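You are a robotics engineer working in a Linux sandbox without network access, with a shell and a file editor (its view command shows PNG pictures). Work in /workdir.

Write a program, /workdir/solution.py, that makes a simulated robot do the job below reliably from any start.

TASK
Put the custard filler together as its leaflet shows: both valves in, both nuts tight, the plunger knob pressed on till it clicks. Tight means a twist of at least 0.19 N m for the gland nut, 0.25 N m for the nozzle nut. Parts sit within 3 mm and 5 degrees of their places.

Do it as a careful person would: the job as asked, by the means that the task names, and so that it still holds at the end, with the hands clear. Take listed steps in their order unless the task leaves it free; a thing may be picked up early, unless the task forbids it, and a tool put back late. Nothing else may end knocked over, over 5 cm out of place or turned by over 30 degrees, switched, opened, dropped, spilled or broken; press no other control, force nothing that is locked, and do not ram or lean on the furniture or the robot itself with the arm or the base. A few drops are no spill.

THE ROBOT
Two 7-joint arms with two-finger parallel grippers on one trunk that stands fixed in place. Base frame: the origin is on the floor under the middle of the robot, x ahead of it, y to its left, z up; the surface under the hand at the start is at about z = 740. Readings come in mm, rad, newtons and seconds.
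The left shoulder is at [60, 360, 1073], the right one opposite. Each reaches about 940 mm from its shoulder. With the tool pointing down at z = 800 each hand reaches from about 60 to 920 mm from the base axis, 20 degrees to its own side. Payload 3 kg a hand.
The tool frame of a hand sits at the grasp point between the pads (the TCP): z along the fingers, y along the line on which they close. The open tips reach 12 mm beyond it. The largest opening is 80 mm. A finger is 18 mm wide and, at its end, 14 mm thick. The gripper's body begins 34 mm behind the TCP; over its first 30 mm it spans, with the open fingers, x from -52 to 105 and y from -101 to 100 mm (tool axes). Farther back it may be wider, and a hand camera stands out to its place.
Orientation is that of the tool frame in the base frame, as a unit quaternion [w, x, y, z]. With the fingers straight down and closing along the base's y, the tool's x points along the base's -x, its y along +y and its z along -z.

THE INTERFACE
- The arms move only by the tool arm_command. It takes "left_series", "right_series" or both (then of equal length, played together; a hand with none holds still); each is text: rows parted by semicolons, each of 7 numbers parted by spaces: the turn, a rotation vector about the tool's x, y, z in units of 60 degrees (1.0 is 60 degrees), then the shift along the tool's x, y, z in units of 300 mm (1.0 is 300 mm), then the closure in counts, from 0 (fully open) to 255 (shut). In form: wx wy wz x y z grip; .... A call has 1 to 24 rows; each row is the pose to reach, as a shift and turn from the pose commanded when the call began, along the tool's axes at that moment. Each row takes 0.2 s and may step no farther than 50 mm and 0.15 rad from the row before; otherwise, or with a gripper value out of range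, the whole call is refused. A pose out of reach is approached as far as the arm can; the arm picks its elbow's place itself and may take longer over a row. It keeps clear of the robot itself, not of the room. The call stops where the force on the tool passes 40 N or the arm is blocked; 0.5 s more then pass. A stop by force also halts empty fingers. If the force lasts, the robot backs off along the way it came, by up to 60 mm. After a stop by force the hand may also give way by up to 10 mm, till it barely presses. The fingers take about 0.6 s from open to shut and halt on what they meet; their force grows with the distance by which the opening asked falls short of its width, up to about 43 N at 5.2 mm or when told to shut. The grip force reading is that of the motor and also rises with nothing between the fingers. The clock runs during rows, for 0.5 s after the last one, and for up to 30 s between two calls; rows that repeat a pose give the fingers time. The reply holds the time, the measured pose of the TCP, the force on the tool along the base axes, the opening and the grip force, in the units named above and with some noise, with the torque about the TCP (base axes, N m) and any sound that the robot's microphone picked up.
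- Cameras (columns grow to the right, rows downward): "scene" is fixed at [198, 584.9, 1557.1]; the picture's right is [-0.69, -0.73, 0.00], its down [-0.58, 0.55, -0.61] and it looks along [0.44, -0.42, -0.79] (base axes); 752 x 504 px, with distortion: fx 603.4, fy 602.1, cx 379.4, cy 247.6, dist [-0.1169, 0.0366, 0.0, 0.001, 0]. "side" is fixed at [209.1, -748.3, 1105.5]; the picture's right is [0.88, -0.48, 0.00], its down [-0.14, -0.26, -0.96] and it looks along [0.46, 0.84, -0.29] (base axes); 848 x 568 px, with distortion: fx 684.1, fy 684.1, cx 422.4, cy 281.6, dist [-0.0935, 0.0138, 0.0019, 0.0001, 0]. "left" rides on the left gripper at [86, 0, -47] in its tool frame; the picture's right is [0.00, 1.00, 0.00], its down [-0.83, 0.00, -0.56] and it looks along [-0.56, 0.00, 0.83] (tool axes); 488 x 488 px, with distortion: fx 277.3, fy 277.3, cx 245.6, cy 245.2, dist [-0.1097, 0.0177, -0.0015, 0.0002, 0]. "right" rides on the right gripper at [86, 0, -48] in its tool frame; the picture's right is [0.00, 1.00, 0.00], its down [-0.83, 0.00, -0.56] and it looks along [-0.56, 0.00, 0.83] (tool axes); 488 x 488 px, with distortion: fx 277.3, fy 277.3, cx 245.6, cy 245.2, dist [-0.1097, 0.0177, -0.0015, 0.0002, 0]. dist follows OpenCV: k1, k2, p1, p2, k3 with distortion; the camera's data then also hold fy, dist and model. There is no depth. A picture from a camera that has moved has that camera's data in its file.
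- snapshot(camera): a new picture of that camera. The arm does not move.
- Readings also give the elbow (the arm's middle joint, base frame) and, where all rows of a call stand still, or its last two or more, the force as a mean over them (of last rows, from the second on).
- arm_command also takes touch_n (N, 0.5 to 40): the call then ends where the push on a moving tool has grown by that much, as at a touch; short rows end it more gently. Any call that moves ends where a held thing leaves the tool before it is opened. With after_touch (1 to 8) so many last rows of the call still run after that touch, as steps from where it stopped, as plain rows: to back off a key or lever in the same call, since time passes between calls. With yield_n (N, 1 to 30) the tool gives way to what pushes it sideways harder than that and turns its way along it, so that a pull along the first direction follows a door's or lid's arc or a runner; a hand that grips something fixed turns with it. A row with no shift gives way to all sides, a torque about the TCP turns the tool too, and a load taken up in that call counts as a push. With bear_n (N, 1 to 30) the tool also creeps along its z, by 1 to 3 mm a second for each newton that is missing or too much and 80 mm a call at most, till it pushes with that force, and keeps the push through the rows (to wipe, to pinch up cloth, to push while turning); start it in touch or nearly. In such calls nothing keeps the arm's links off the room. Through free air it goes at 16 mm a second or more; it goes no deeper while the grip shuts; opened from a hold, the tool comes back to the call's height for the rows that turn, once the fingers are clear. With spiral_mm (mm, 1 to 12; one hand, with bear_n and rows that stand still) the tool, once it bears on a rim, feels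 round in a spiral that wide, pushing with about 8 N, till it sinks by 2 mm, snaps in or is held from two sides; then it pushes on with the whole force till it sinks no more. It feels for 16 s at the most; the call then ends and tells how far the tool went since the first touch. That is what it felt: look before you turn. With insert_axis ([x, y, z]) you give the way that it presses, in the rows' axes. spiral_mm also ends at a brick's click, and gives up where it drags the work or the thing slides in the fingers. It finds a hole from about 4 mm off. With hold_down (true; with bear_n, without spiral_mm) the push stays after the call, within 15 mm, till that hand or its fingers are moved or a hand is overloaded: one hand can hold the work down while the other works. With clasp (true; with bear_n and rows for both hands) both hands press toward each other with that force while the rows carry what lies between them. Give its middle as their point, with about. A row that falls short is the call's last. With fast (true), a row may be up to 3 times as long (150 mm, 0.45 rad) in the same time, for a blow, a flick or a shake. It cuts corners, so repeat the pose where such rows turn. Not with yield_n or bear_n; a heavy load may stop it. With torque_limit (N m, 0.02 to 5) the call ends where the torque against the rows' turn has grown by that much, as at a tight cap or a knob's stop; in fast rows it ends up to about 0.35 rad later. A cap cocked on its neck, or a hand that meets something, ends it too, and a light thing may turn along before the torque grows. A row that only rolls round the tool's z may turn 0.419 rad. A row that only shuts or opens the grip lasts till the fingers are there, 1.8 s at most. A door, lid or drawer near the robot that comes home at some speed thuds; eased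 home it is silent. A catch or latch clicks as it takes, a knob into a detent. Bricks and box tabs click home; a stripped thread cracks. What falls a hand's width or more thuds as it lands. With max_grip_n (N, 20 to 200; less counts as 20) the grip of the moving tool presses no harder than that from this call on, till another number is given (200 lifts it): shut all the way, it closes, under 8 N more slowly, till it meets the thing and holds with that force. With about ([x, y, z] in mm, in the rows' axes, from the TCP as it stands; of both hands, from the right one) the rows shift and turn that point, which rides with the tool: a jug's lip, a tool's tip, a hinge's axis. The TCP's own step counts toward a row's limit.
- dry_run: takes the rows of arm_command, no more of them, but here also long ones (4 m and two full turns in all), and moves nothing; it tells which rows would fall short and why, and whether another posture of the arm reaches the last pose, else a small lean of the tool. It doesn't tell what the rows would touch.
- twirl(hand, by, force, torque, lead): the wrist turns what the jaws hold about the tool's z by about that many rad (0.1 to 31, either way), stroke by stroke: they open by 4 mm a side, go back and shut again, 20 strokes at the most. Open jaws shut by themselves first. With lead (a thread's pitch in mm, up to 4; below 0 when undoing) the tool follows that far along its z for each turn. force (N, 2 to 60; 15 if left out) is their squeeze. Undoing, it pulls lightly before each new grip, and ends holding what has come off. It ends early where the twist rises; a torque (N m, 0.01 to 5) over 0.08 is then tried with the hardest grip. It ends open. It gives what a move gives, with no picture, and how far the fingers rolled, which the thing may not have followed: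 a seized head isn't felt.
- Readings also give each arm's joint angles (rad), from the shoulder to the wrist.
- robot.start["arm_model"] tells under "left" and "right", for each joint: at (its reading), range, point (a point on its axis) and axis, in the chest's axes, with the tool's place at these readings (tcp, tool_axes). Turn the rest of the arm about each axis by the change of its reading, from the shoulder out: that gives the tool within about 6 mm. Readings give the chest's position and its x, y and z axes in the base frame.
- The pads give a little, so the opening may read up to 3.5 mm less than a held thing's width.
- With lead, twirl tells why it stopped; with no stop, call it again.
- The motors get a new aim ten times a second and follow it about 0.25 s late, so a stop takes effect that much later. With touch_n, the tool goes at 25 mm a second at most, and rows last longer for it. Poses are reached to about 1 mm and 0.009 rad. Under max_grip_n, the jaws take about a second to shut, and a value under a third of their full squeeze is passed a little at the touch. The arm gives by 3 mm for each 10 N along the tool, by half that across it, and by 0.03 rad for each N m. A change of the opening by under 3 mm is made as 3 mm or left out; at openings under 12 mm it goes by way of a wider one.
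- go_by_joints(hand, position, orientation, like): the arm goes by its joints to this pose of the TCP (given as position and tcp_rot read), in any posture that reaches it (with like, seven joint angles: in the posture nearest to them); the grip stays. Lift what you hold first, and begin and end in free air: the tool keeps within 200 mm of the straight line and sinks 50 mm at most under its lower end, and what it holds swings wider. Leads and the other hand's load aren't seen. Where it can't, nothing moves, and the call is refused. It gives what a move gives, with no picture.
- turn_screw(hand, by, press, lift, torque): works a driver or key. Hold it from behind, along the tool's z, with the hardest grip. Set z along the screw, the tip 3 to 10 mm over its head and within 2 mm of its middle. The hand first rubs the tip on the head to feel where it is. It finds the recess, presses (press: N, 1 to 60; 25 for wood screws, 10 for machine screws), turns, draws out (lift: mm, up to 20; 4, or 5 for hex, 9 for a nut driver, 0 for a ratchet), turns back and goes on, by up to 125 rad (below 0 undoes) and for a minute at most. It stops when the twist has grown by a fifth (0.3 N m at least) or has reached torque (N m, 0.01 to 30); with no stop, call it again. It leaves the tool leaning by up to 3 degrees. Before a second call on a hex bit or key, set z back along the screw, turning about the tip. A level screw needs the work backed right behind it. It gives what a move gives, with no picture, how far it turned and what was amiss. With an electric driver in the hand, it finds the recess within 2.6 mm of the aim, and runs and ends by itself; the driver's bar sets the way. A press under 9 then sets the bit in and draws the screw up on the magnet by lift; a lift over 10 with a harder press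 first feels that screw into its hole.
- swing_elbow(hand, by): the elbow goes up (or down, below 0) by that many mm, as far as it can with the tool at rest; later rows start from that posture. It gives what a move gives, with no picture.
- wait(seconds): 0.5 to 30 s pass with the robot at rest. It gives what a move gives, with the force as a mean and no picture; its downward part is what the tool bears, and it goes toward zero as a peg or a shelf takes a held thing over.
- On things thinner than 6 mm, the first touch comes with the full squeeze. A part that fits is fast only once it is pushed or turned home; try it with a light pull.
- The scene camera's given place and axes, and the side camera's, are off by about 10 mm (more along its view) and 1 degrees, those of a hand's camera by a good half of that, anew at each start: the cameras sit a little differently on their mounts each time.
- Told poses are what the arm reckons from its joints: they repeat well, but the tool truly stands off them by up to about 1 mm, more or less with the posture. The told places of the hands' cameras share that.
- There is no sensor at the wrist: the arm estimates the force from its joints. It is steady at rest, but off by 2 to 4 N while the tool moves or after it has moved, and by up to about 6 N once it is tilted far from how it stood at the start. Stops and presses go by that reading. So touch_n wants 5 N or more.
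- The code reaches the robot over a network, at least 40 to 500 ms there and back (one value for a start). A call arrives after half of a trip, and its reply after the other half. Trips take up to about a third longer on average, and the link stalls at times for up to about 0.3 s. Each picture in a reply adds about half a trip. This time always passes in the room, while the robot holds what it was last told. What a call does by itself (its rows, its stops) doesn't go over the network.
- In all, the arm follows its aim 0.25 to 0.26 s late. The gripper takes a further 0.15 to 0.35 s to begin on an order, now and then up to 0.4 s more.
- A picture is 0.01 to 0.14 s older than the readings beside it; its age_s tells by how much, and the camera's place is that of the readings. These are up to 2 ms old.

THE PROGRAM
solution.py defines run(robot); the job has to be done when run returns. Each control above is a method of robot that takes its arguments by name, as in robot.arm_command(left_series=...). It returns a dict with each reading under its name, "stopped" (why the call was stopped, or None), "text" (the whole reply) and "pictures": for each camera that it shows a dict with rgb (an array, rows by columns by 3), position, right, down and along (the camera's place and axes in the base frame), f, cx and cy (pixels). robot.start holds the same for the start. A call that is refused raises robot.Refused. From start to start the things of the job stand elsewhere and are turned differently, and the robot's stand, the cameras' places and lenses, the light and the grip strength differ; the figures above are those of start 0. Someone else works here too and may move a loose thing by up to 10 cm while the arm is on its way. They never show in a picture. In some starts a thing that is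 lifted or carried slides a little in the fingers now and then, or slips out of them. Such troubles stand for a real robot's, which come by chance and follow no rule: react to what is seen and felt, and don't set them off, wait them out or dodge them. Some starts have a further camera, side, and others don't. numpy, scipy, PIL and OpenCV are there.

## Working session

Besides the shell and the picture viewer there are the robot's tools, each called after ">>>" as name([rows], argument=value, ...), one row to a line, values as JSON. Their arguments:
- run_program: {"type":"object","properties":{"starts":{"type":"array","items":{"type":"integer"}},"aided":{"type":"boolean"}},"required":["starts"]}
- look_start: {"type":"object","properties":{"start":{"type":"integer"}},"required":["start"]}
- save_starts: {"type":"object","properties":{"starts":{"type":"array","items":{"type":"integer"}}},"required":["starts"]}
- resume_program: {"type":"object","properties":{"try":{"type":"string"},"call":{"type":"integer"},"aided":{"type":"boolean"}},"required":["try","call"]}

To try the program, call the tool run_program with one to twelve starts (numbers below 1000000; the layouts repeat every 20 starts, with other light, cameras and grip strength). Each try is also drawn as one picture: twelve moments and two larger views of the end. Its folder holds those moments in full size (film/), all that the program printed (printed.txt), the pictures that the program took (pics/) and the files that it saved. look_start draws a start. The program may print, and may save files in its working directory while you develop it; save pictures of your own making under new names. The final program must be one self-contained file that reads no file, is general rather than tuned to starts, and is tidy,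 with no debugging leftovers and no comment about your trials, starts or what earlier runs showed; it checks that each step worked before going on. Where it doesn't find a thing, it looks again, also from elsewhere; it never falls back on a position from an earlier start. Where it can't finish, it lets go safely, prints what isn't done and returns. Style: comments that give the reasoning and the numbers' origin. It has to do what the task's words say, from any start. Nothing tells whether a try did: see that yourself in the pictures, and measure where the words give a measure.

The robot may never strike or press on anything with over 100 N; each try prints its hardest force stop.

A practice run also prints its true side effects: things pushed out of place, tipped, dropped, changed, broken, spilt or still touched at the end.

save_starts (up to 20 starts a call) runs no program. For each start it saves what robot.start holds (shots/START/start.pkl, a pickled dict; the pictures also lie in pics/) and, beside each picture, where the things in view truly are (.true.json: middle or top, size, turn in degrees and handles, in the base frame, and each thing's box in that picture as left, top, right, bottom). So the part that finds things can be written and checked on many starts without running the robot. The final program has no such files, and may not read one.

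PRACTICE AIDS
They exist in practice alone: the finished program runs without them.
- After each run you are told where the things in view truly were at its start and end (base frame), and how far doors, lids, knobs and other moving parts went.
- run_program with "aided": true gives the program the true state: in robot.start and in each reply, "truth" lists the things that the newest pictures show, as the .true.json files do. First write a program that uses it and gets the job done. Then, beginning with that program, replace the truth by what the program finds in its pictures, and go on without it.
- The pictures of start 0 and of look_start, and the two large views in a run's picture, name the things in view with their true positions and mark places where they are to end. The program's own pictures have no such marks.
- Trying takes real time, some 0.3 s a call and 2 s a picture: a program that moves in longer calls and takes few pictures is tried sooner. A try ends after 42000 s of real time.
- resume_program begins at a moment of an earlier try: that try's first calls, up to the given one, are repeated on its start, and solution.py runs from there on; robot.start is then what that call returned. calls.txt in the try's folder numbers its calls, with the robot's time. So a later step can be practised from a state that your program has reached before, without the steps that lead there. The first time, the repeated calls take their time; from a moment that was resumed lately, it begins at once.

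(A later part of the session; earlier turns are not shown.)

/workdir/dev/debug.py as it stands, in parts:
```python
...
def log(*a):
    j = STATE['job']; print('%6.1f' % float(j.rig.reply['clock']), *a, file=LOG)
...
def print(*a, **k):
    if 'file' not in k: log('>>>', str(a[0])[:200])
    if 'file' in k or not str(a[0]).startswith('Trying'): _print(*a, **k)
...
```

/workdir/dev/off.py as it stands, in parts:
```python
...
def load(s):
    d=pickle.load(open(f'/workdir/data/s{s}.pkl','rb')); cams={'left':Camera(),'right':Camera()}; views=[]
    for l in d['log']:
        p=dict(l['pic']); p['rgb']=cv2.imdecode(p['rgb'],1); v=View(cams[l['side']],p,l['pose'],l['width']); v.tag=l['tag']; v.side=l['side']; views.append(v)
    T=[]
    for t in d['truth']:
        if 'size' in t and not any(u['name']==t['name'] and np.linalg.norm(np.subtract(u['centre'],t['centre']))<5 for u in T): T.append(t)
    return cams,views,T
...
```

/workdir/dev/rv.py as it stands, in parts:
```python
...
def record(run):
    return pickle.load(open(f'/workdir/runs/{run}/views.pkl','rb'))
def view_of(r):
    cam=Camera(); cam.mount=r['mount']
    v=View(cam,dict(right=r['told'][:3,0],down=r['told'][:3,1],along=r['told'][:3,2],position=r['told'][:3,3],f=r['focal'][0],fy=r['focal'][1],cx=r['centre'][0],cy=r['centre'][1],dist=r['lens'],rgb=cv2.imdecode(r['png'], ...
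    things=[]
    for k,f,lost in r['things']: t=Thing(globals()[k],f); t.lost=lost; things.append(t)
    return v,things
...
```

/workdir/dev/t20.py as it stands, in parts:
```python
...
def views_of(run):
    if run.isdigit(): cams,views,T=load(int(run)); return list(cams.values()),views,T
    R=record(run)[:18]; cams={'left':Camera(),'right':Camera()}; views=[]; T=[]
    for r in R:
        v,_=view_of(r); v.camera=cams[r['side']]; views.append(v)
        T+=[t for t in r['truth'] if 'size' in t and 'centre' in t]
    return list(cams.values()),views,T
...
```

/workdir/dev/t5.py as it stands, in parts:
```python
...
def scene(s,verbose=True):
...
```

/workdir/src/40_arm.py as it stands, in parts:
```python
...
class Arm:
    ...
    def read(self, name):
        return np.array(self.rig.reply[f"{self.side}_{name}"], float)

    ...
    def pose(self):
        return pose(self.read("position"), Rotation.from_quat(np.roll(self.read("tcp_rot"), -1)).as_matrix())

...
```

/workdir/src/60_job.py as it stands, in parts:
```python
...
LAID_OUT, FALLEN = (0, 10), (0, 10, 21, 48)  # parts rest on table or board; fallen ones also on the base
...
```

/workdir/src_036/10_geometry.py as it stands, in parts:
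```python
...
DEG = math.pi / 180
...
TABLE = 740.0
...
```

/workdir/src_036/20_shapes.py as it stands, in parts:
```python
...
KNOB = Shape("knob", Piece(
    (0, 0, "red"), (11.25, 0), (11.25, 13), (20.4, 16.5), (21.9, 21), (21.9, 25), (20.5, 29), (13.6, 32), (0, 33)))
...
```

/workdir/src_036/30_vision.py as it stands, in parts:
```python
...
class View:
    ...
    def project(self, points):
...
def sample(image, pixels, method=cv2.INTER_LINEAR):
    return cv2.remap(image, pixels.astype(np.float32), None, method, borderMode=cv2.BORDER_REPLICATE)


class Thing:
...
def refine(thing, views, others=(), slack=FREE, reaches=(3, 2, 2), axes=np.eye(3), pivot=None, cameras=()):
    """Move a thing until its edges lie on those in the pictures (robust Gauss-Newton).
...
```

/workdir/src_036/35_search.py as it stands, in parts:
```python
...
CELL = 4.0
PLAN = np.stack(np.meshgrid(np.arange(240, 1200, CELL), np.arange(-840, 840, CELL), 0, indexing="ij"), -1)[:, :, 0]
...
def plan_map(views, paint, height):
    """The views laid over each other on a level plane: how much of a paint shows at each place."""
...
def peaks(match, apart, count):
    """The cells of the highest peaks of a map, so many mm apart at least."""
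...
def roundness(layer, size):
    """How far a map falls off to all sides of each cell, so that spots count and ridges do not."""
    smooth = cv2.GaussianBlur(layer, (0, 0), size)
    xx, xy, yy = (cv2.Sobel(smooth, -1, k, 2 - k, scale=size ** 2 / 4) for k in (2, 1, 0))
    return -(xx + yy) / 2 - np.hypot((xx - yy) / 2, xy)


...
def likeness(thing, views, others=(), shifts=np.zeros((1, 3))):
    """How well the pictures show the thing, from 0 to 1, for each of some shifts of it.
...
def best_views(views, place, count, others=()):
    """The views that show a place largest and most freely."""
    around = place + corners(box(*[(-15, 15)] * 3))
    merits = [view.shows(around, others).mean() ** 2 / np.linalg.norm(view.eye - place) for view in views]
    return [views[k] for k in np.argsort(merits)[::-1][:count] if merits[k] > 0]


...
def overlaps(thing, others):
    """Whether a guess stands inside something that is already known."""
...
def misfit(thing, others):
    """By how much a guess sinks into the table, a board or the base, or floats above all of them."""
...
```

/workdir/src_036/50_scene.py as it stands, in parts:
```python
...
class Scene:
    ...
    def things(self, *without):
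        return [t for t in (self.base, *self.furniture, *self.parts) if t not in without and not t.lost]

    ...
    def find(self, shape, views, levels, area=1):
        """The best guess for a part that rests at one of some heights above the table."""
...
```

```bash
cd /workdir && export OPENBLAS_NUM_THREADS=1; python brief.py 037; python dev/t36.py 037; for d in runs/037*; do echo $d; grep -E "seated|drift|pressed" $d/log.txt | cut -c1-230; grep -B1 drift $d/log.txt | grep bear | cut -c1-200; done
```

```text
== 037_start601  464.9 end cpu 121
J hunt:val0.56 hunt:val0.83 hunt:noz0.57 hunt:noz0.57 | valve l0 s-0.1 p-0.1 | valve r30 J s0.3d3 p-0.1 J [464.9 The custard filler is put together.]
== 037_start608  532.0 end cpu 141
hunt:plu0.57 hunt:plu0.7 hunt:noz0.54 hunt:noz0.54 | valve r0 s-0.6 p1.3 | valve l0 s3.1 p1.5 <valve 1.2 3.4d 0.48> [473.3 valve does not sit in its place.] p0.6 J [532.0 The custard filler is put together.]
== 037_start610  475.7 end cpu 113
J hunt:noz0.56 hunt:noz0.53 | valve r0 s-2.8 p-2.0 e | valve l20 s0.3d3 p-1.6 J [475.7 The custard filler is put together.]
== 037_start612  384.0 end cpu 98
J hunt:plu0.54 hunt:plu0.69 | valve l20 s0.4d3 p0.0 | valve r0 s-0.1 p-0.3 [384.0 The custard filler is put together.]
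== 037_start614  523.8 end cpu 96
J | valve r0 s-0.9 !!call 147 right row 8: the force on the tool passed its limit p0.2 | hopper l0 DOWN FIND(hopper) e | valve l-135 DOWN e FIND(valve) | valve l58 s7.2d9 p0.5 <valve 0.8 2.8d 0.51> J [523.8 The custard filler is put together.]
== 037_start618  706.6 end cpu 158
J hunt:kno0.29 J hunt:kno0.26 hunt:noz0.53 hunt:noz0.52 hunt:plu0.54 hunt:plu0.42 hunt:noz0.29 hunt:noz0.38 | valve l10 s10.4 e p1.2 <valve 1.5 4.0d 0.61> [498.5 valve does not sit in its place.] p0.2 | valve r0 s0.1 p0.2 J [706.6 The custard filler is put together.]
037_start601 {'valve-': '805/2', 'valve+': '809/1 805/1'} p -0.1 -0.1 | others tilt>1: {}
037_start608 {'valve-': '805/0', 'valve+': '808/4 806/4 805/0'} p 1.3 1.5 0.6 | others tilt>1: {}
037_start610 {'valve-': '805/0', 'valve+': '808/1 805/2'} p -2.0 -1.6 | others tilt>1: {}
037_start612 {'valve-': '809/1 805/0', 'valve+': '805/1'} p 0.0 -0.3 | others tilt>1: {}
037_start614 {'valve-': '805/1', 'valve+': '805/3'} p 0.2 0.5 | others tilt>1: {}
037_start618 {'valve-': '806/5 805/2 805/1', 'valve+': '805/1 805/0'} p 1.2 0.2 0.2 | others tilt>1: {}
runs/037_start601
 322.6   drift [-0.  0. -0.] 0.0,0.0 0.2,-0.1 0.3,-0.2 0.2,-0.2 0.2,-0.2 0.1,-0.1 0.1,-0.1 0.0,0.0
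 322.6    pressed -0.1 []
 342.2    seated valve [0.4 0.  0.2] tilt 2.0 match 0.48 axis [ 1.9 -0.6 57.3] err [-0.   0.1  1.1] tilt 2.0/2 [32, 31, 30]
 429.5   drift [-0.  0. -0.] 0.0,0.0 0.0,0.0 0.3,0.4 0.3,0.1 0.1,0.1 0.0,0.0 0.3,0.0 0.2,0.0 0.2,0.0 0.3,0.0 -0.2,-0.4
 429.5    pressed -0.1 []
 455.6    seated valve [-0.1  0.   0.1] tilt 1.7 match 0.60 axis [-1.6 -0.5 57.3] err [0.3 0.4 0.9] tilt 1.7/1 [39, 40, 38]
 322.6   bear 4.1:2/1 4.0:7/3 4.0:13/7 4.0:18/6 3.9:24/9 3.9:27/8 3.9:30/9 4.5:2/1
 429.5   bear 4.1:0/1 4.0:4/1 4.0:9/2 4.0:12/3 4.0:24/6 3.9:26/6 3.9:27/6 3.9:28/6 4.2:3/1
runs/037_start608
 315.6   drift [ 0.  0. -0.] 0.0,0.0 0.1,0.1 0.0,-0.1 0.5,-0.1 0.5,-0.1 0.2,0.0 0.3,0.0 0.3,0.0 0.1,0.1
 315.6    pressed 1.3 []
 331.5    seated valve [0.1 0.1 0.1] tilt 0.6 match 0.50 axis [-0.6  0.1 57.3] err [ 1.4  0.9 -0.1] tilt 0.6/0 [32, 31, 30]
 452.5   drift [ 0.  0. -0.] 0.0,0.0 0.0,0.0 0.6,-0.7 0.5,-0.6 0.4,-0.4 -0.8,0.1 -0.7,0.1 -0.7,0.1 0.2,-0.5 0.2,-0.5 0.2,-0.5 0.2,-0.3 0.0,-0.1
 452.5    pressed 1.5 []
 473.3    seated valve [-0.8 -0.2  0.9] tilt 3.4 match 0.48 axis [ 3.3 -1.  57.2] err [ 0.2  0.4 -0.4] tilt 3.4/4 [38, 40, 39]
 504.6   drift [-1.7  0.5 -0. ] 0.0,0.0 0.0,0.1 0.0,0.1 -1.1,0.6 -1.1,0.6 -1.6,0.7 -1.6,0.7 -1.6,0.7
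 504.6    pressed 0.6 []
 522.8    seated valve [-0.1  0.  -0.2] tilt 0.3 match 0.55 axis [ 0.2 -0.2 57.3] err [-0.3  0.5 -0.5] tilt 0.3/0 [44, 43, 42]
 315.6   bear 5.4:-1/1 5.3:4/2 5.3:9/1 5.3:13/4 5.3:18/6 5.3:23/6 5.3:27/6 5.3:29/7 5.4:1/1
 452.5   bear 8.5:0/2 8.4:6/1 8.1:11/2 7.2:16/2 5.5:29/12 5.5:29/9 5.5:29/9 5.5:29/9 5.5:2/2
 504.6   bear 5.2:2/2 5.2:7/2 5.1:12/2 4.9:18/1 4.9:23/4 4.6:26/3 4.6:29/6 4.7:2/3
runs/037_start610
 310.7   drift [ 0.  -0.1 -0. ] 0.0,0.0 0.1,0.0 0.3,0.2 0.0,-0.1 0.0,-0.1 0.2,-0.1 0.2,-0.1 0.3,0.0 0.3,0.1 0.3,0.1 0.2,0.1 0.6,-1.4
 310.7    pressed -2.0 []
 330.6    seated valve [ 0.1  0.  -0.1] tilt 0.3 match 0.50 axis [-0.2  0.2 57.3] err [ 0.7 -1.3  1.7] tilt 0.3/0 [29, 27, 28]
 440.5   drift [ 0. -0. -0.] 0.0,0.0 0.0,-0.1 0.5,-0.4 0.7,-0.5 0.1,0.2 -0.2,0.2 -0.1,0.1 -0.1,0.1 -0.1,0.1 -0.1,0.1 -0.2,0.0
 440.5    pressed -1.6 []
 466.0    seated valve [ 0.5 -0.1  0.1] tilt 1.3 match 0.63 axis [ 1.3  0.1 57.3] err [-0.3  0.7  1.9] tilt 1.3/2 [36, 35, 37]
 310.7   bear 2.0:4/2 2.0:7/3 2.1:11/4 1.9:13/3 2.0:27/9 2.0:27/9 2.0:27/9 2.0:28/9 2.3:0/2
 440.5   bear 5.8:3/0 5.8:7/2 5.6:11/2 5.3:15/0 2.5:23/5 2.5:26/7 2.5:28/8 2.4:30/9 2.6:3/1
runs/037_start612
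 248.8   drift [-0.1 -0.  -0. ] 0.0,0.0 -0.2,0.0 0.6,-0.3 -0.3,-0.1 -0.5,0.0 -0.5,0.0 -0.1,-0.2 0.8,0.0 0.7,0.0 0.7,0.0 0.2,0.0 -0.7,-0.1
 248.8    pressed 0.0 []
 268.4    seated valve [-0.1 -0.   0.4] tilt 0.4 match 0.56 axis [-0.1  0.4 57.3] err [-0.1 -0.7  1.1] tilt 0.4/0 [29, 27, 28]
 358.8   drift [-0.1 -0.  -0. ] 0.0,0.0 0.5,0.3 -0.1,0.1 -0.2,0.0 0.0,0.0 0.5,0.2 0.0,0.0 0.0,0.0 0.2,0.0 0.2,0.0
 358.8    pressed -0.3 []
 373.4    seated valve [-0.2  0.1  0.3] tilt 1.1 match 0.48 axis [ 0.9  0.6 57.3] err [-0.  -0.5  1.2] tilt 1.1/1 [37, 36, 35]
 248.8   bear 7.8:0/1 7.7:4/1 7.4:8/2 5.7:10/2 4.1:26/7 4.2:27/5 4.1:28/7 4.0:29/6 4.1:1/1
 358.8   bear 3.8:4/4 4.0:9/5 3.8:14/7 3.7:18/8 3.9:26/11 3.6:28/11 3.6:28/11 3.7:29/13 3.8:-1/2
runs/037_start614
 236.9   drift [-0.  0. -0.] 0.0,0.0 0.2,-0.1 0.0,-0.1 0.7,0.4 -0.3,0.0 -0.1,0.2 0.5,0.2 0.7,0.3 -0.3,-0.2 -0.1,-0.1 0.0,0.0
 236.9    pressed 0.2 []
 257.7    seated valve [ 0.1 -0.1  0.4] tilt 0.5 match 0.46 axis [ 0.1  0.5 57.3] err [0.3 0.3 0.5] tilt 0.5/1 [26, 24, 25]
 499.6   drift [-0. -0. -0.] 0.0,0.0 0.0,-0.1 0.2,-0.1 0.2,-0.1 1.0,-0.2 0.1,-0.1 0.8,0.1 0.2,-0.3 -0.1,-0.1 -0.2,0.5 -0.1,0.0 -0.1,0.0 -0.1,0.0 0.0,-0.1
 499.6    pressed 0.5 []
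 514.9    seated valve [-0.3 -0.6  0.5] tilt 2.8 match 0.51 axis [ 2.8 -0.4 57.2] err [0.  0.6 0.5] tilt 2.8/3 [45, 44, 46]
 236.9   bear 4.6:0/2 4.3:5/3 4.3:9/4 4.7:13/6 4.4:25/8 4.4:27/8 4.1:26/8 4.2:29/9 4.3:-1/2
 499.6   bear 21.1:0/2 21.1:6/4 21.0:11/7 21.0:15/6 5.3:19/3 4.5:24/8 4.5:26/9 4.5:30/10 5.0:1/1
runs/037_start618
 461.8   drift [ 0.  0. -0.] 0.0,0.0 -0.7,0.7 -0.5,0.7 -0.3,0.4 0.5,-0.1 0.5,-0.1 0.5,-0.2 0.5,-0.2 0.5,-0.2 0.4,-0.2 0.4,-0.2 0.3,-0.1 -0.8,0.5
 461.8    pressed 1.2 []
 498.5    seated valve [0.2 1.1 1. ] tilt 4.0 match 0.61 axis [ 3.6 -1.9 57.2] err [ 0.6  0.7 -0. ] tilt 4.0/5 [37, 36, 38]
 543.0   drift [-1.8  0.9 -0. ] 0.0,0.0 0.1,0.0 0.1,0.0 0.0,0.4 -0.7,0.8 -1.4,1.0 -1.4,1.0 -1.6,1.0 -1.8,1.0 -1.8,1.0 -1.7,0.9
 543.0    pressed 0.2 []
 573.6    seated valve [-0.1  0.3  0.5] tilt 1.2 match 0.49 axis [ 1.2  0.3 57.3] err [-0.3  0.9  0.5] tilt 1.2/2 [42, 40, 41]
 676.4   drift [ 0. -0. -0.] 0.0,0.0 0.1,0.0 -0.3,0.1 0.3,0.1 0.0,0.1 0.1,0.1 0.1,0.1 0.1,0.1 0.0,0.2 0.0,0.1
 676.4    pressed 0.2 []
 696.6    seated valve [-0.2  0.4  0.3] tilt 1.1 match 0.47 axis [ 1.   0.3 57.3] err [ 0.2 -0.1  0.3] tilt 1.1/0 [48, 49, 50]
 461.8   bear 5.2:2/1 5.1:6/3 5.0:10/2 5.1:15/7 5.2:35/11 5.2:35/6 5.2:36/7 5.2:37/5 4.9:3/2
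 543.0   bear 4.8:1/2 4.8:6/2 4.8:9/2 4.6:12/4 4.3:24/2 4.2:26/2 4.2:28/2 4.2:28/2 4.3:0/3
 676.4   bear 4.5:3/2 4.3:8/1 4.2:13/3 4.4:18/6 4.2:28/9 4.2:30/10 4.2:30/10 4.2:32/10 4.3:3/2
```

```bash
cd /workdir && grep -E "hunt|stock" runs/037_start618/log.txt | cut -c1-250; cat dev/rv.py | head -60; cat dev/t20.py
```

```text
 136.3    hunt knob [ 732.2 -342.6  764.4] 0.29
 177.5    hunt knob [ 734.8 -344.6  761. ] 0.26
 177.5    hunt nozzle nut [ 717.8 -473.6  758.5] 0.53
 203.8    hunt nozzle nut [ 717.8 -473.7  758.5] 0.52
 203.8    hunt plunger [640.4  29.3 789.7] 0.54
 255.9    hunt plunger [640.5  29.2 789.9] 0.42
 255.9    hunt nozzle [ 794.6 -327.7  789.5] 0.29
 306.4    hunt nozzle [ 794.6 -327.8  789.4] 0.38
 306.4 stock cpu 142 base 0.72 lid 0.84 knob 0.26 nozzle nut 0.52 collar 0.61 valve 0.75 valve 0.64 hopper 0.68 gland nut 0.66 plunger 0.42 nozzle 0.38
# draw recorded views: rv.py RUN shot shot ... (load or all things overlaid)
exec(open('/workdir/dev/off.py').read())
def record(run):
    return pickle.load(open(f'/workdir/runs/{run}/views.pkl','rb'))
def view_of(r):
    cam=Camera(); cam.mount=r['mount']
    v=View(cam,dict(right=r['told'][:3,0],down=r['told'][:3,1],along=r['told'][:3,2],position=r['told'][:3,3],f=r['focal'][0],fy=r['focal'][1],cx=r['centre'][0],cy=r['centre'][1],dist=r['lens'],rgb=cv2.imdecode(r['png'],1)),r['tool'],r['width'])
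    things=[]
    for k,f,lost in r['things']: t=Thing(globals()[k],f); t.lost=lost; things.append(t)
    return v,things
if __name__=='__main__':
    R=record(sys.argv[1]); ims=[]
    for n in map(int,sys.argv[2:]):
        r=R[n-1]; v,things=view_of(r); show=[things[r['load']]] if r['load'] else [t for t in things if not t.lost and t.shape not in (BOARD,LEAFLET)]
        ims+=[crop(v,show,things,dots=False),crop(v,show,things)]
    sheet(ims,4)
# offline stock-taking on recorded first views
exec(open('/workdir/dev/rv.py').read().split("if __name__")[0])
def views_of(run):
    if run.isdigit(): cams,views,T=load(int(run)); return list(cams.values()),views,T
    R=record(run)[:18]; cams={'left':Camera(),'right':Camera()}; views=[]; T=[]
    for r in R:
        v,_=view_of(r); v.camera=cams[r['side']]; views.append(v)
        T+=[t for t in r['truth'] if 'size' in t and 'centre' in t]
    return list(cams.values()),views,T
if __name__=='__main__':
  for run in sys.argv[1:]:
    cams,views,T=views_of(run); t0=time.process_time(); sc=Scene(views,cams); out=[]
    for sh in (LID,KNOB,NOZZLE_NUT,COLLAR,VALVE,VALVE,HOPPER,GLAND_NUT,PLUNGER,NOZZLE):
        th=sc.find(sh,views,LAID_OUT); sc.parts.append(th); c=[t for t in T if NAMES.get(t['name']) is sh]
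        if not c: out.append(f'{sh.name}?'); continue
        t=min(c,key=lambda t:np.linalg.norm(th.middle-t['centre'])); e=np.linalg.norm(th.middle-t['centre']); dt=abs(th.tilt/DEG-t['tilt'])
        if sh is COLLAR: dt=min(dt,abs(180-th.tilt/DEG-t['tilt']))
        if th.match<.62 or e>2.2 or dt>2: out.append(f"{sh.name} {th.match:.2f}/{e:.1f}/{dt:.0f}d"+('!!!' if e>4 or dt>8 else ''))
    print(run,' '.join(out),'t %.0f'%(time.process_time()-t0),flush=True)
```

View /workdir/runs/037_start618/film.png

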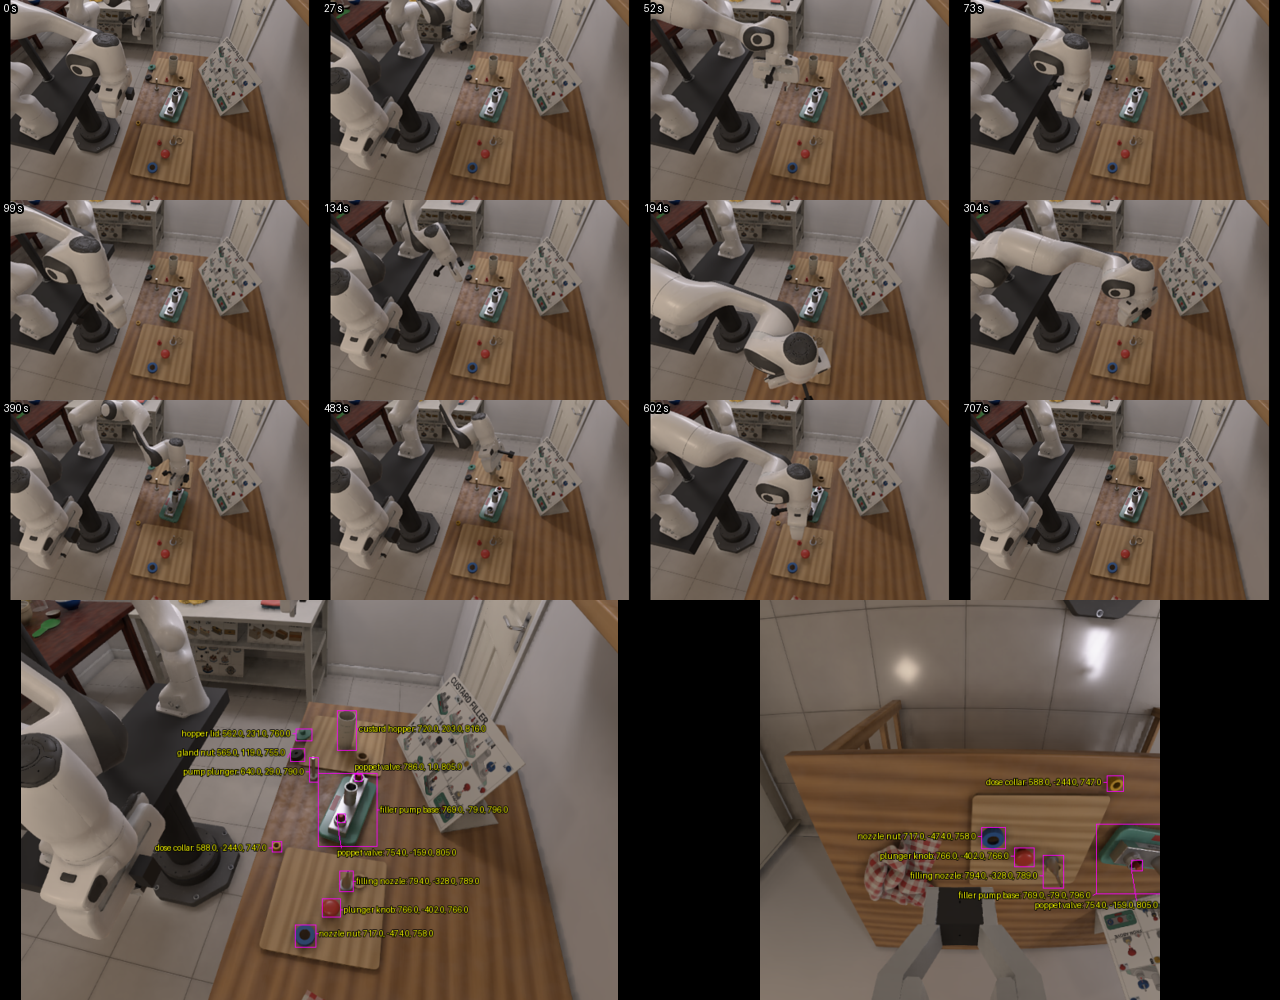

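```bash
cd /workdir && export OPENBLAS_NUM_THREADS=1; cat dev/off.py; cat > dev/t40.py <<'EOF'
exec(open('/workdir/dev/t20.py').read().split("if __name__=='__main__':\n  for run")[0])
run=sys.argv[1]
d=pickle.load(open(f'/workdir/runs/{run}/scene.pkl','rb'))
for k,f in d['furniture']: print(k,f[:3,3],np.degrees(np.arctan2(f[1,0],f[0,0])))
R=record(run); views=[view_of(r)[0] for r in R[:18]]
for v,r in zip(views,R): v.camera.mount=d['mounts'][0 if r['side']=='left' else 1]
ims=[d['top']*255,d['covered']*255,d['area']*255]+[plan_map(views,p,h)*255 for p,h in (('wood',10),('red',17),('white',3))]
im=np.vstack([np.hstack([np.uint8(x)[::-1,::-1] for x in ims[k:k+3]]) for k in (0,3)]); cv2.imwrite('/workdir/pics/t40.png',im)
cv2.imwrite('/workdir/pics/t40b.png',np.vstack([np.hstack([cv2.resize(v.rgb[...,::-1],(244,244)) for v in views[k:k+6]]) for k in (0,6,12)]))
EOF
python dev/t40.py 037_start618
```

```text
import glob,pickle,time,sys
for f in sorted(glob.glob('/workdir/src/[0-6]*.py')): exec(compile(open(f).read(),f,'exec'))
np.set_printoptions(suppress=True,precision=2,linewidth=200)
cv2.setNumThreads(1)
NAMES={'poppet valve':VALVE,'pump plunger':PLUNGER,'dose collar':COLLAR,'filling nozzle':NOZZLE,'custard hopper':HOPPER,'hopper lid':LID,'gland nut':GLAND_NUT,'plunger knob':KNOB,'nozzle nut':NOZZLE_NUT,'filler pump base':BASE}
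def load(s):
    d=pickle.load(open(f'/workdir/data/s{s}.pkl','rb')); cams={'left':Camera(),'right':Camera()}; views=[]
    for l in d['log']:
        p=dict(l['pic']); p['rgb']=cv2.imdecode(p['rgb'],1); v=View(cams[l['side']],p,l['pose'],l['width']); v.tag=l['tag']; v.side=l['side']; views.append(v)
    T=[]
    for t in d['truth']:
        if 'size' in t and not any(u['name']==t['name'] and np.linalg.norm(np.subtract(u['centre'],t['centre']))<5 for u in T): T.append(t)
    return cams,views,T
def crop(v,things,others=(),size=380,pad=8,flip=True,dots=True):
    E=[v.edges(t,[o for o in others if o is not t]) for t in things]
    uv=np.vstack([e[1] for e in E]) if E else np.zeros((0,2))
    if not len(uv): return np.zeros((size,size,3),np.uint8)
    o=(uv.min(0)+uv.max(0))/2; half=max(np.ptp(uv,axis=0).max()/2+pad,20); k=size/2/half
    A=np.array([[-k,0,size/2+k*o[0]],[0,-k,size/2+k*o[1]]]); im=cv2.warpAffine(v.rgb[:,:,::-1].copy(),A,(size,size),flags=cv2.INTER_CUBIC)
    if dots:
      for p,w in zip(np.c_[uv,np.ones(len(uv))]@A.T,np.concatenate([e[3] for e in E])): cv2.circle(im,(int(p[0]*16),int(p[1]*16)),12,(255,255,0) if w>.6 else (255,0,255),-1,cv2.LINE_AA,4)
    return im
def sheet(ims,k=4,name='a'):
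    ims=list(ims)
    while len(ims)%k: ims.append(ims[0]*0)
    cv2.imwrite(f'/workdir/pics/{name}.png',np.vstack([np.hstack(ims[i:i+k]) for i in range(0,len(ims),k)]))
LEAFLET [975.05  85.84 744.1 ] -70.0916605078395
BOARD [719.85 217.2  739.14] -1.5576423252280527
TALL_RING [787.77 140.33 749.3 ] -91.55771390916782
BOARD [ 431.2  -219.72  740.18] 47.562550039701996
LOW_RING [ 426.77 -120.83  750.17] 47.562550039701996
```

View /workdir/pics/t40.png

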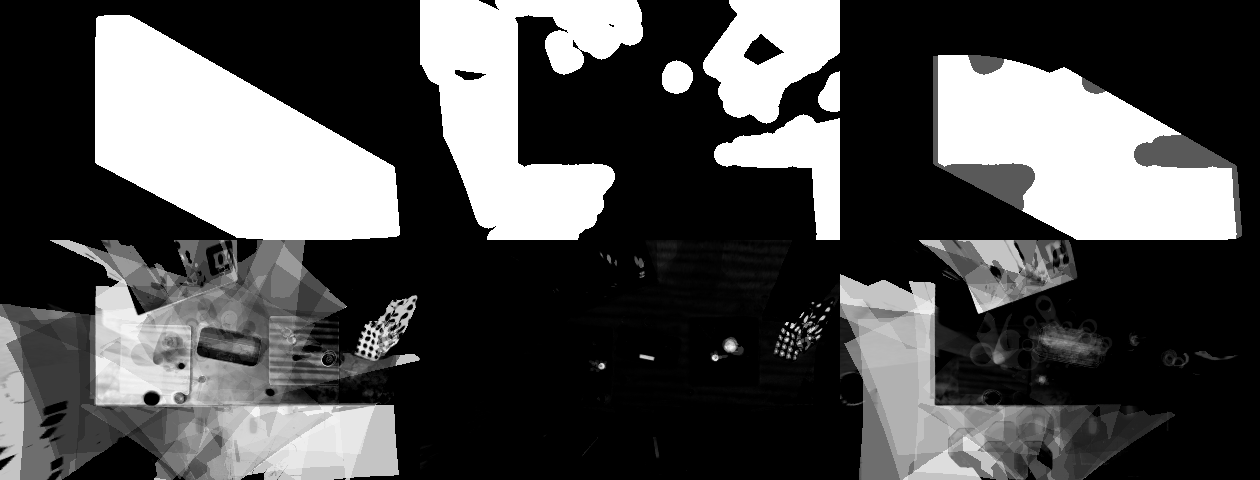

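View /workdir/pics/t40b.png

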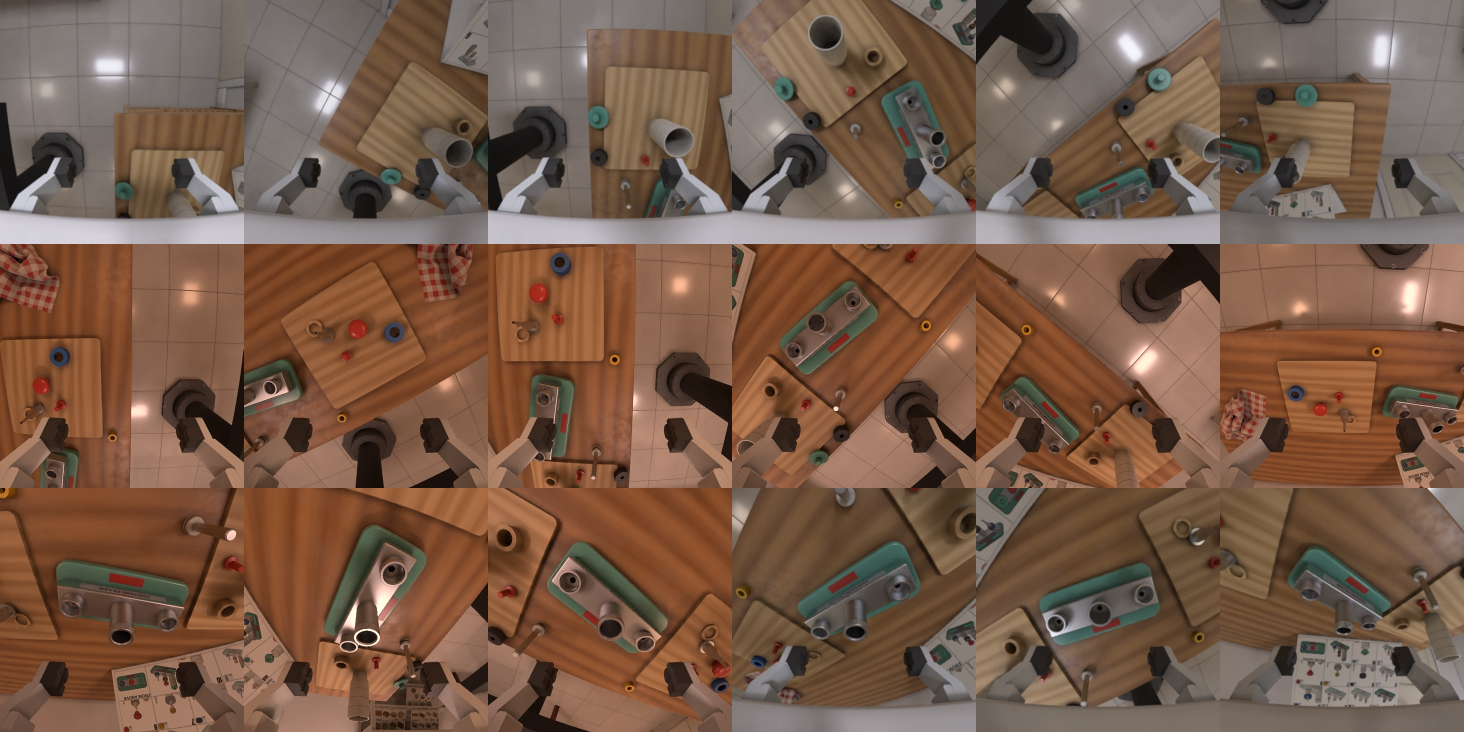

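```bash
cd /workdir && export OPENBLAS_NUM_THREADS=1; cat > dev/t41.py <<'EOF'
exec(open('/workdir/dev/rv.py').read().split("if __name__")[0])
CORE=np.stack(np.meshgrid(np.arange(620,900,12.),np.arange(-400,400,12.),TABLE),-1).reshape(-1,3)
def cols(v):
    px=v.project(CORE)[None]; ok=sample(v.clear,px)[0]>0; l=np.log(sample(v.image,px)[0][ok]+4)
    return np.c_[l[:,0]-l[:,1],l[:,2]-l[:,1],l.mean(1)]
seen=set()
for d in sorted(glob.glob('/workdir/runs/0[23]*')):
    run=d.split('/')[-1]; st=run.split('start')[1]
    if st in seen: continue
    try: R=record(run)
    except Exception: continue
    if len(R)<18 or R[0]['call']>20: continue
    seen.add(st); out=[]
    for side in ('left','right'):
        C=[cols(view_of(r)[0]) for r in R[:12] if r['side']==side]; m=np.median(np.vstack(C),0)
        A=[cols(view_of(r)[0]) for r in R[::3] if r['side']==side]; P=np.array([np.median(c,0) for c in A if len(c)>200])
        out.append('%5.2f %5.2f %4.1f  da %5.2f..%4.2f db %5.2f..%4.2f'%(*m,*(np.percentile(P[:,0],(3,97))-m[0]),*(np.percentile(P[:,1],(3,97))-m[1])))
    print(st,' | '.join(out),flush=True)
EOF
timeout 550 python dev/t41.py
```

```text
204  0.30 -0.34  4.6  da -0.06..0.01 db -0.01..0.02 |  0.37 -0.38  4.5  da -0.01..-0.00 db -0.01..0.01
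201  0.22 -0.31  4.4  da -0.11..0.06 db -0.04..0.14 |  0.25 -0.31  4.4  da -0.09..0.06 db -0.05..0.13
216  0.29 -0.36  4.4  da  0.01..0.02 db -0.03..0.01 |  0.25 -0.34  4.3  da -0.02..0.04 db -0.03..0.04
217  0.20 -0.29  4.5  da -0.14..0.02 db -0.03..0.18 |  0.24 -0.32  4.5  da -0.05..0.02 db -0.02..0.07
17  0.25 -0.35  4.6  da -0.12..0.04 db -0.03..0.13 |  0.28 -0.38  4.5  da -0.06..0.02 db -0.02..0.10
19  0.25 -0.32  4.4  da -0.21..0.02 db -0.04..0.26 |  0.33 -0.38  4.4  da -0.10..0.01 db -0.02..0.13
200  0.30 -0.38  4.4  da -0.00..0.00 db -0.00..0.02 |  0.23 -0.29  4.4  da -0.17..0.01 db -0.02..0.20
202  0.28 -0.34  4.6  da -0.15..0.04 db -0.07..0.16 |  0.28 -0.37  4.5  da -0.06..0.03 db -0.03..0.12
214  0.26 -0.35  4.6  da -0.05..0.04 db -0.03..0.12 |  0.26 -0.30  4.6  da -0.19..0.01 db -0.02..0.21
303  0.12 -0.29  4.6  da -0.01..0.08 db -0.03..0.04 |  0.25 -0.39  4.5  da -0.04..0.03 db -0.02..0.08
305  0.30 -0.39  4.4  da -0.14..0.05 db -0.07..0.17 |  0.35 -0.45  4.4  da -0.07..0.00 db -0.02..0.09
306  0.28 -0.34  4.3  da -0.08..0.01 db -0.02..0.14 |  0.30 -0.34  4.4  da -0.04..0.01 db -0.02..0.07
307  0.25 -0.33  4.5  da -0.00..0.07 db -0.07..-0.00 |  0.28 -0.35  4.5  da -0.08..0.02 db -0.04..0.07
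308  0.22 -0.32  4.6  da -0.02..0.05 db -0.04..0.03 |  0.20 -0.30  4.6  da -0.11..0.03 db -0.02..0.10
309  0.28 -0.32  4.6  da -0.06..0.04 db -0.03..0.10 |  0.21 -0.32  4.7  da -0.03..0.03 db -0.02..0.10
310  0.18 -0.28  4.5  da -0.03..0.03 db -0.03..0.09 |  0.26 -0.32  4.4  da -0.05..0.02 db -0.01..0.12
311  0.25 -0.31  4.4  da -0.18..0.05 db -0.05..0.10 |  0.27 -0.31  4.1  da -0.05..0.04 db -0.05..0.07
312  0.25 -0.33  4.6  da -0.09..0.03 db -0.02..0.15 |  0.25 -0.31  4.5  da -0.04..0.01 db -0.01..0.08
313  0.27 -0.31  4.4  da -0.03..0.05 db -0.03..0.05 |  0.28 -0.31  4.3  da -0.02..0.04 db -0.03..0.04
315  0.24 -0.32  4.2  da -0.03..0.05 db -0.04..0.08 |  0.23 -0.30  4.2  da -0.04..0.04 db -0.03..0.08
316  0.20 -0.26  4.5  da -0.07..0.05 db -0.05..0.12 |  0.23 -0.29  4.4  da -0.04..0.04 db -0.02..0.08
400  0.32 -0.40  4.3  da -0.06..0.01 db -0.02..0.07 |  0.30 -0.39  4.4  da -0.05..0.02 db -0.03..0.08
401  0.19 -0.32  4.6  da -0.01..0.06 db -0.03..0.01 |  0.25 -0.37  4.6  da -0.01..0.04 db -0.02..0.06
402  0.23 -0.27  4.4  da -0.18..0.04 db -0.05..0.17 |  0.29 -0.32  4.4  da -0.08..0.01 db -0.03..0.12
404  0.26 -0.31  4.5  da -0.16..0.02 db -0.02..0.21 |  0.25 -0.30  4.6  da -0.07..0.02 db -0.03..0.06
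414  0.18 -0.32  4.5  da -0.03..0.03 db -0.03..0.10 |  0.16 -0.31  4.6  da -0.02..0.01 db -0.01..0.11
418  0.22 -0.31  4.6  da -0.02..0.02 db -0.02..0.05 |  0.28 -0.35  4.6  da -0.03..0.01 db -0.02..0.08
501  0.22 -0.25  4.3  da -0.02..0.06 db -0.04..0.07 |  0.26 -0.33  4.4  da -0.11..0.04 db -0.01..0.16
502  0.32 -0.38  4.4  da -0.15..0.03 db -0.05..0.15 |  0.33 -0.42  4.4  da -0.10..0.01 db -0.02..0.16
509  0.24 -0.33  4.4  da -0.04..0.04 db -0.03..0.09 |  0.25 -0.34  4.3  da -0.02..0.03 db -0.02..0.05
514  0.27 -0.36  4.5  da -0.15..0.01 db  0.00..0.24 |  0.23 -0.32  4.5  da -0.02..0.02 db -0.01..0.11
517  0.21 -0.26  4.5  da -0.16..0.03 db -0.03..0.21 |  0.23 -0.27  4.5  da -0.04..0.02 db -0.03..0.09
519  0.19 -0.27  4.5  da -0.15..0.05 db -0.07..0.16 |  0.29 -0.34  4.4  da -0.10..0.02 db -0.03..0.10
512  0.22 -0.33  4.6  da -0.02..0.04 db -0.03..0.10 |  0.27 -0.36  4.6  da -0.04..0.01 db -0.02..0.09
518  0.20 -0.30  4.4  da -0.01..0.06 db -0.05..0.06 |  0.25 -0.32  4.3  da -0.07..0.01 db -0.03..0.10
534  0.24 -0.27  4.6  da -0.04..0.02 db -0.03..0.13 |  0.24 -0.26  4.4  da -0.10..0.01 db -0.01..0.14
554  0.23 -0.33  4.4  da -0.03..0.03 db -0.04..0.11 |  0.26 -0.31  4.5  da -0.03..0.01 db -0.01..0.11
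601  0.28 -0.37  4.7  da -0.05..0.05 db -0.02..0.08 |  0.28 -0.35  4.6  da -0.12..0.04 db -0.02..0.18
608  0.18 -0.28  4.5  da -0.12..0.05 db -0.04..0.19 |  0.22 -0.30  4.4  da -0.03..0.02 db  0.00..0.10
610  0.22 -0.33  4.5  da -0.03..0.02 db -0.01..0.05 |  0.20 -0.32  4.3  da -0.05..0.02 db -0.01..0.10
612  0.19 -0.25  4.6  da -0.09..0.04 db -0.02..0.16 |  0.21 -0.26  4.5  da -0.02..0.00 db  0.01..0.10
614  0.25 -0.33  4.6  da -0.03..0.03 db -0.03..0.08 |  0.17 -0.24  4.5  da -0.03..0.02 db  0.01..0.13
618  0.21 -0.28  4.5  da -0.00..0.05 db -0.05..0.05 |  0.46 -0.47  4.4  da -0.04..0.02 db -0.02..0.11
```

```bash
cd /workdir && export OPENBLAS_NUM_THREADS=1; cat > dev/t42.py <<'EOF'
exec(open('/workdir/dev/t20.py').read().split("if __name__=='__main__':\n  for run")[0])
cams,views,T=views_of('037_start618'); sc=Scene(views,cams); print([ (t.shape.name,t.pose[:3,3]) for t in sc.furniture], [c.mount[:3,3] for c in cams])
k=Thing(KNOB,pose((766,-402,750))); near=best_views(views,k.middle,6,sc.things()); print([views.index(v) for v in near])
refine(k,near,sc.things(),(8,8,4,.2,.2,.2),(5,4,3,3,2,2)); print(k.middle,k.tilt/DEG,[likeness(k,[v],sc.things())[0] for v in near],misfit(k,sc.things()),overlaps(k,sc.things()))
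layers=[plan_map(views,'red',l+7) for l in (0,10,20)]; blobs=np.max([roundness(l,0.75*21.9/CELL) for l in layers],axis=0)*sc.area
print([(PLAN[c][:2],round(float(blobs[c]),3)) for c in peaks(blobs,25,8)])
th=sc.find(KNOB,views,LAID_OUT); print(th.middle,th.match)
EOF
python dev/t42.py
```

```text
[('leaflet', array([975.06,  85.84, 744.1 ])), ('board', array([719.84, 217.2 , 739.14])), ('ring', array([787.76, 140.33, 749.31])), ('board', array([ 431.18, -219.71,  740.16])), ('ring', array([ 426.93, -120.8 ,  750.15]))] [array([ -0.89,   3.87, -21.22]), array([ 2.05, -3.9 ,  1.34])]
[7, 8, 6, 11, 14, 15]
[ 766.55 -401.56  766.53] 2.8405355770356353 [np.float64(0.717011966631298), np.float64(0.7078025882433581), np.float64(0.6793114654651871), np.float64(0.6845002416845866), np.float64(0.5370999004272218), np.float64(0.17892079234082486)] 9.578955596358469 False
[(array([ 724., -344.]), 0.148), (array([692., 112.]), 0.138), (array([728., -64.]), 0.081), (array([736., -88.]), 0.042), (array([ 328., -112.]), 0.014), (array([ 372., -108.]), 0.01), (array([560.,  96.]), 0.008), (array([348., -96.]), 0.006)]
[ 732.19 -342.62  764.36] 0.28681001668741685
```

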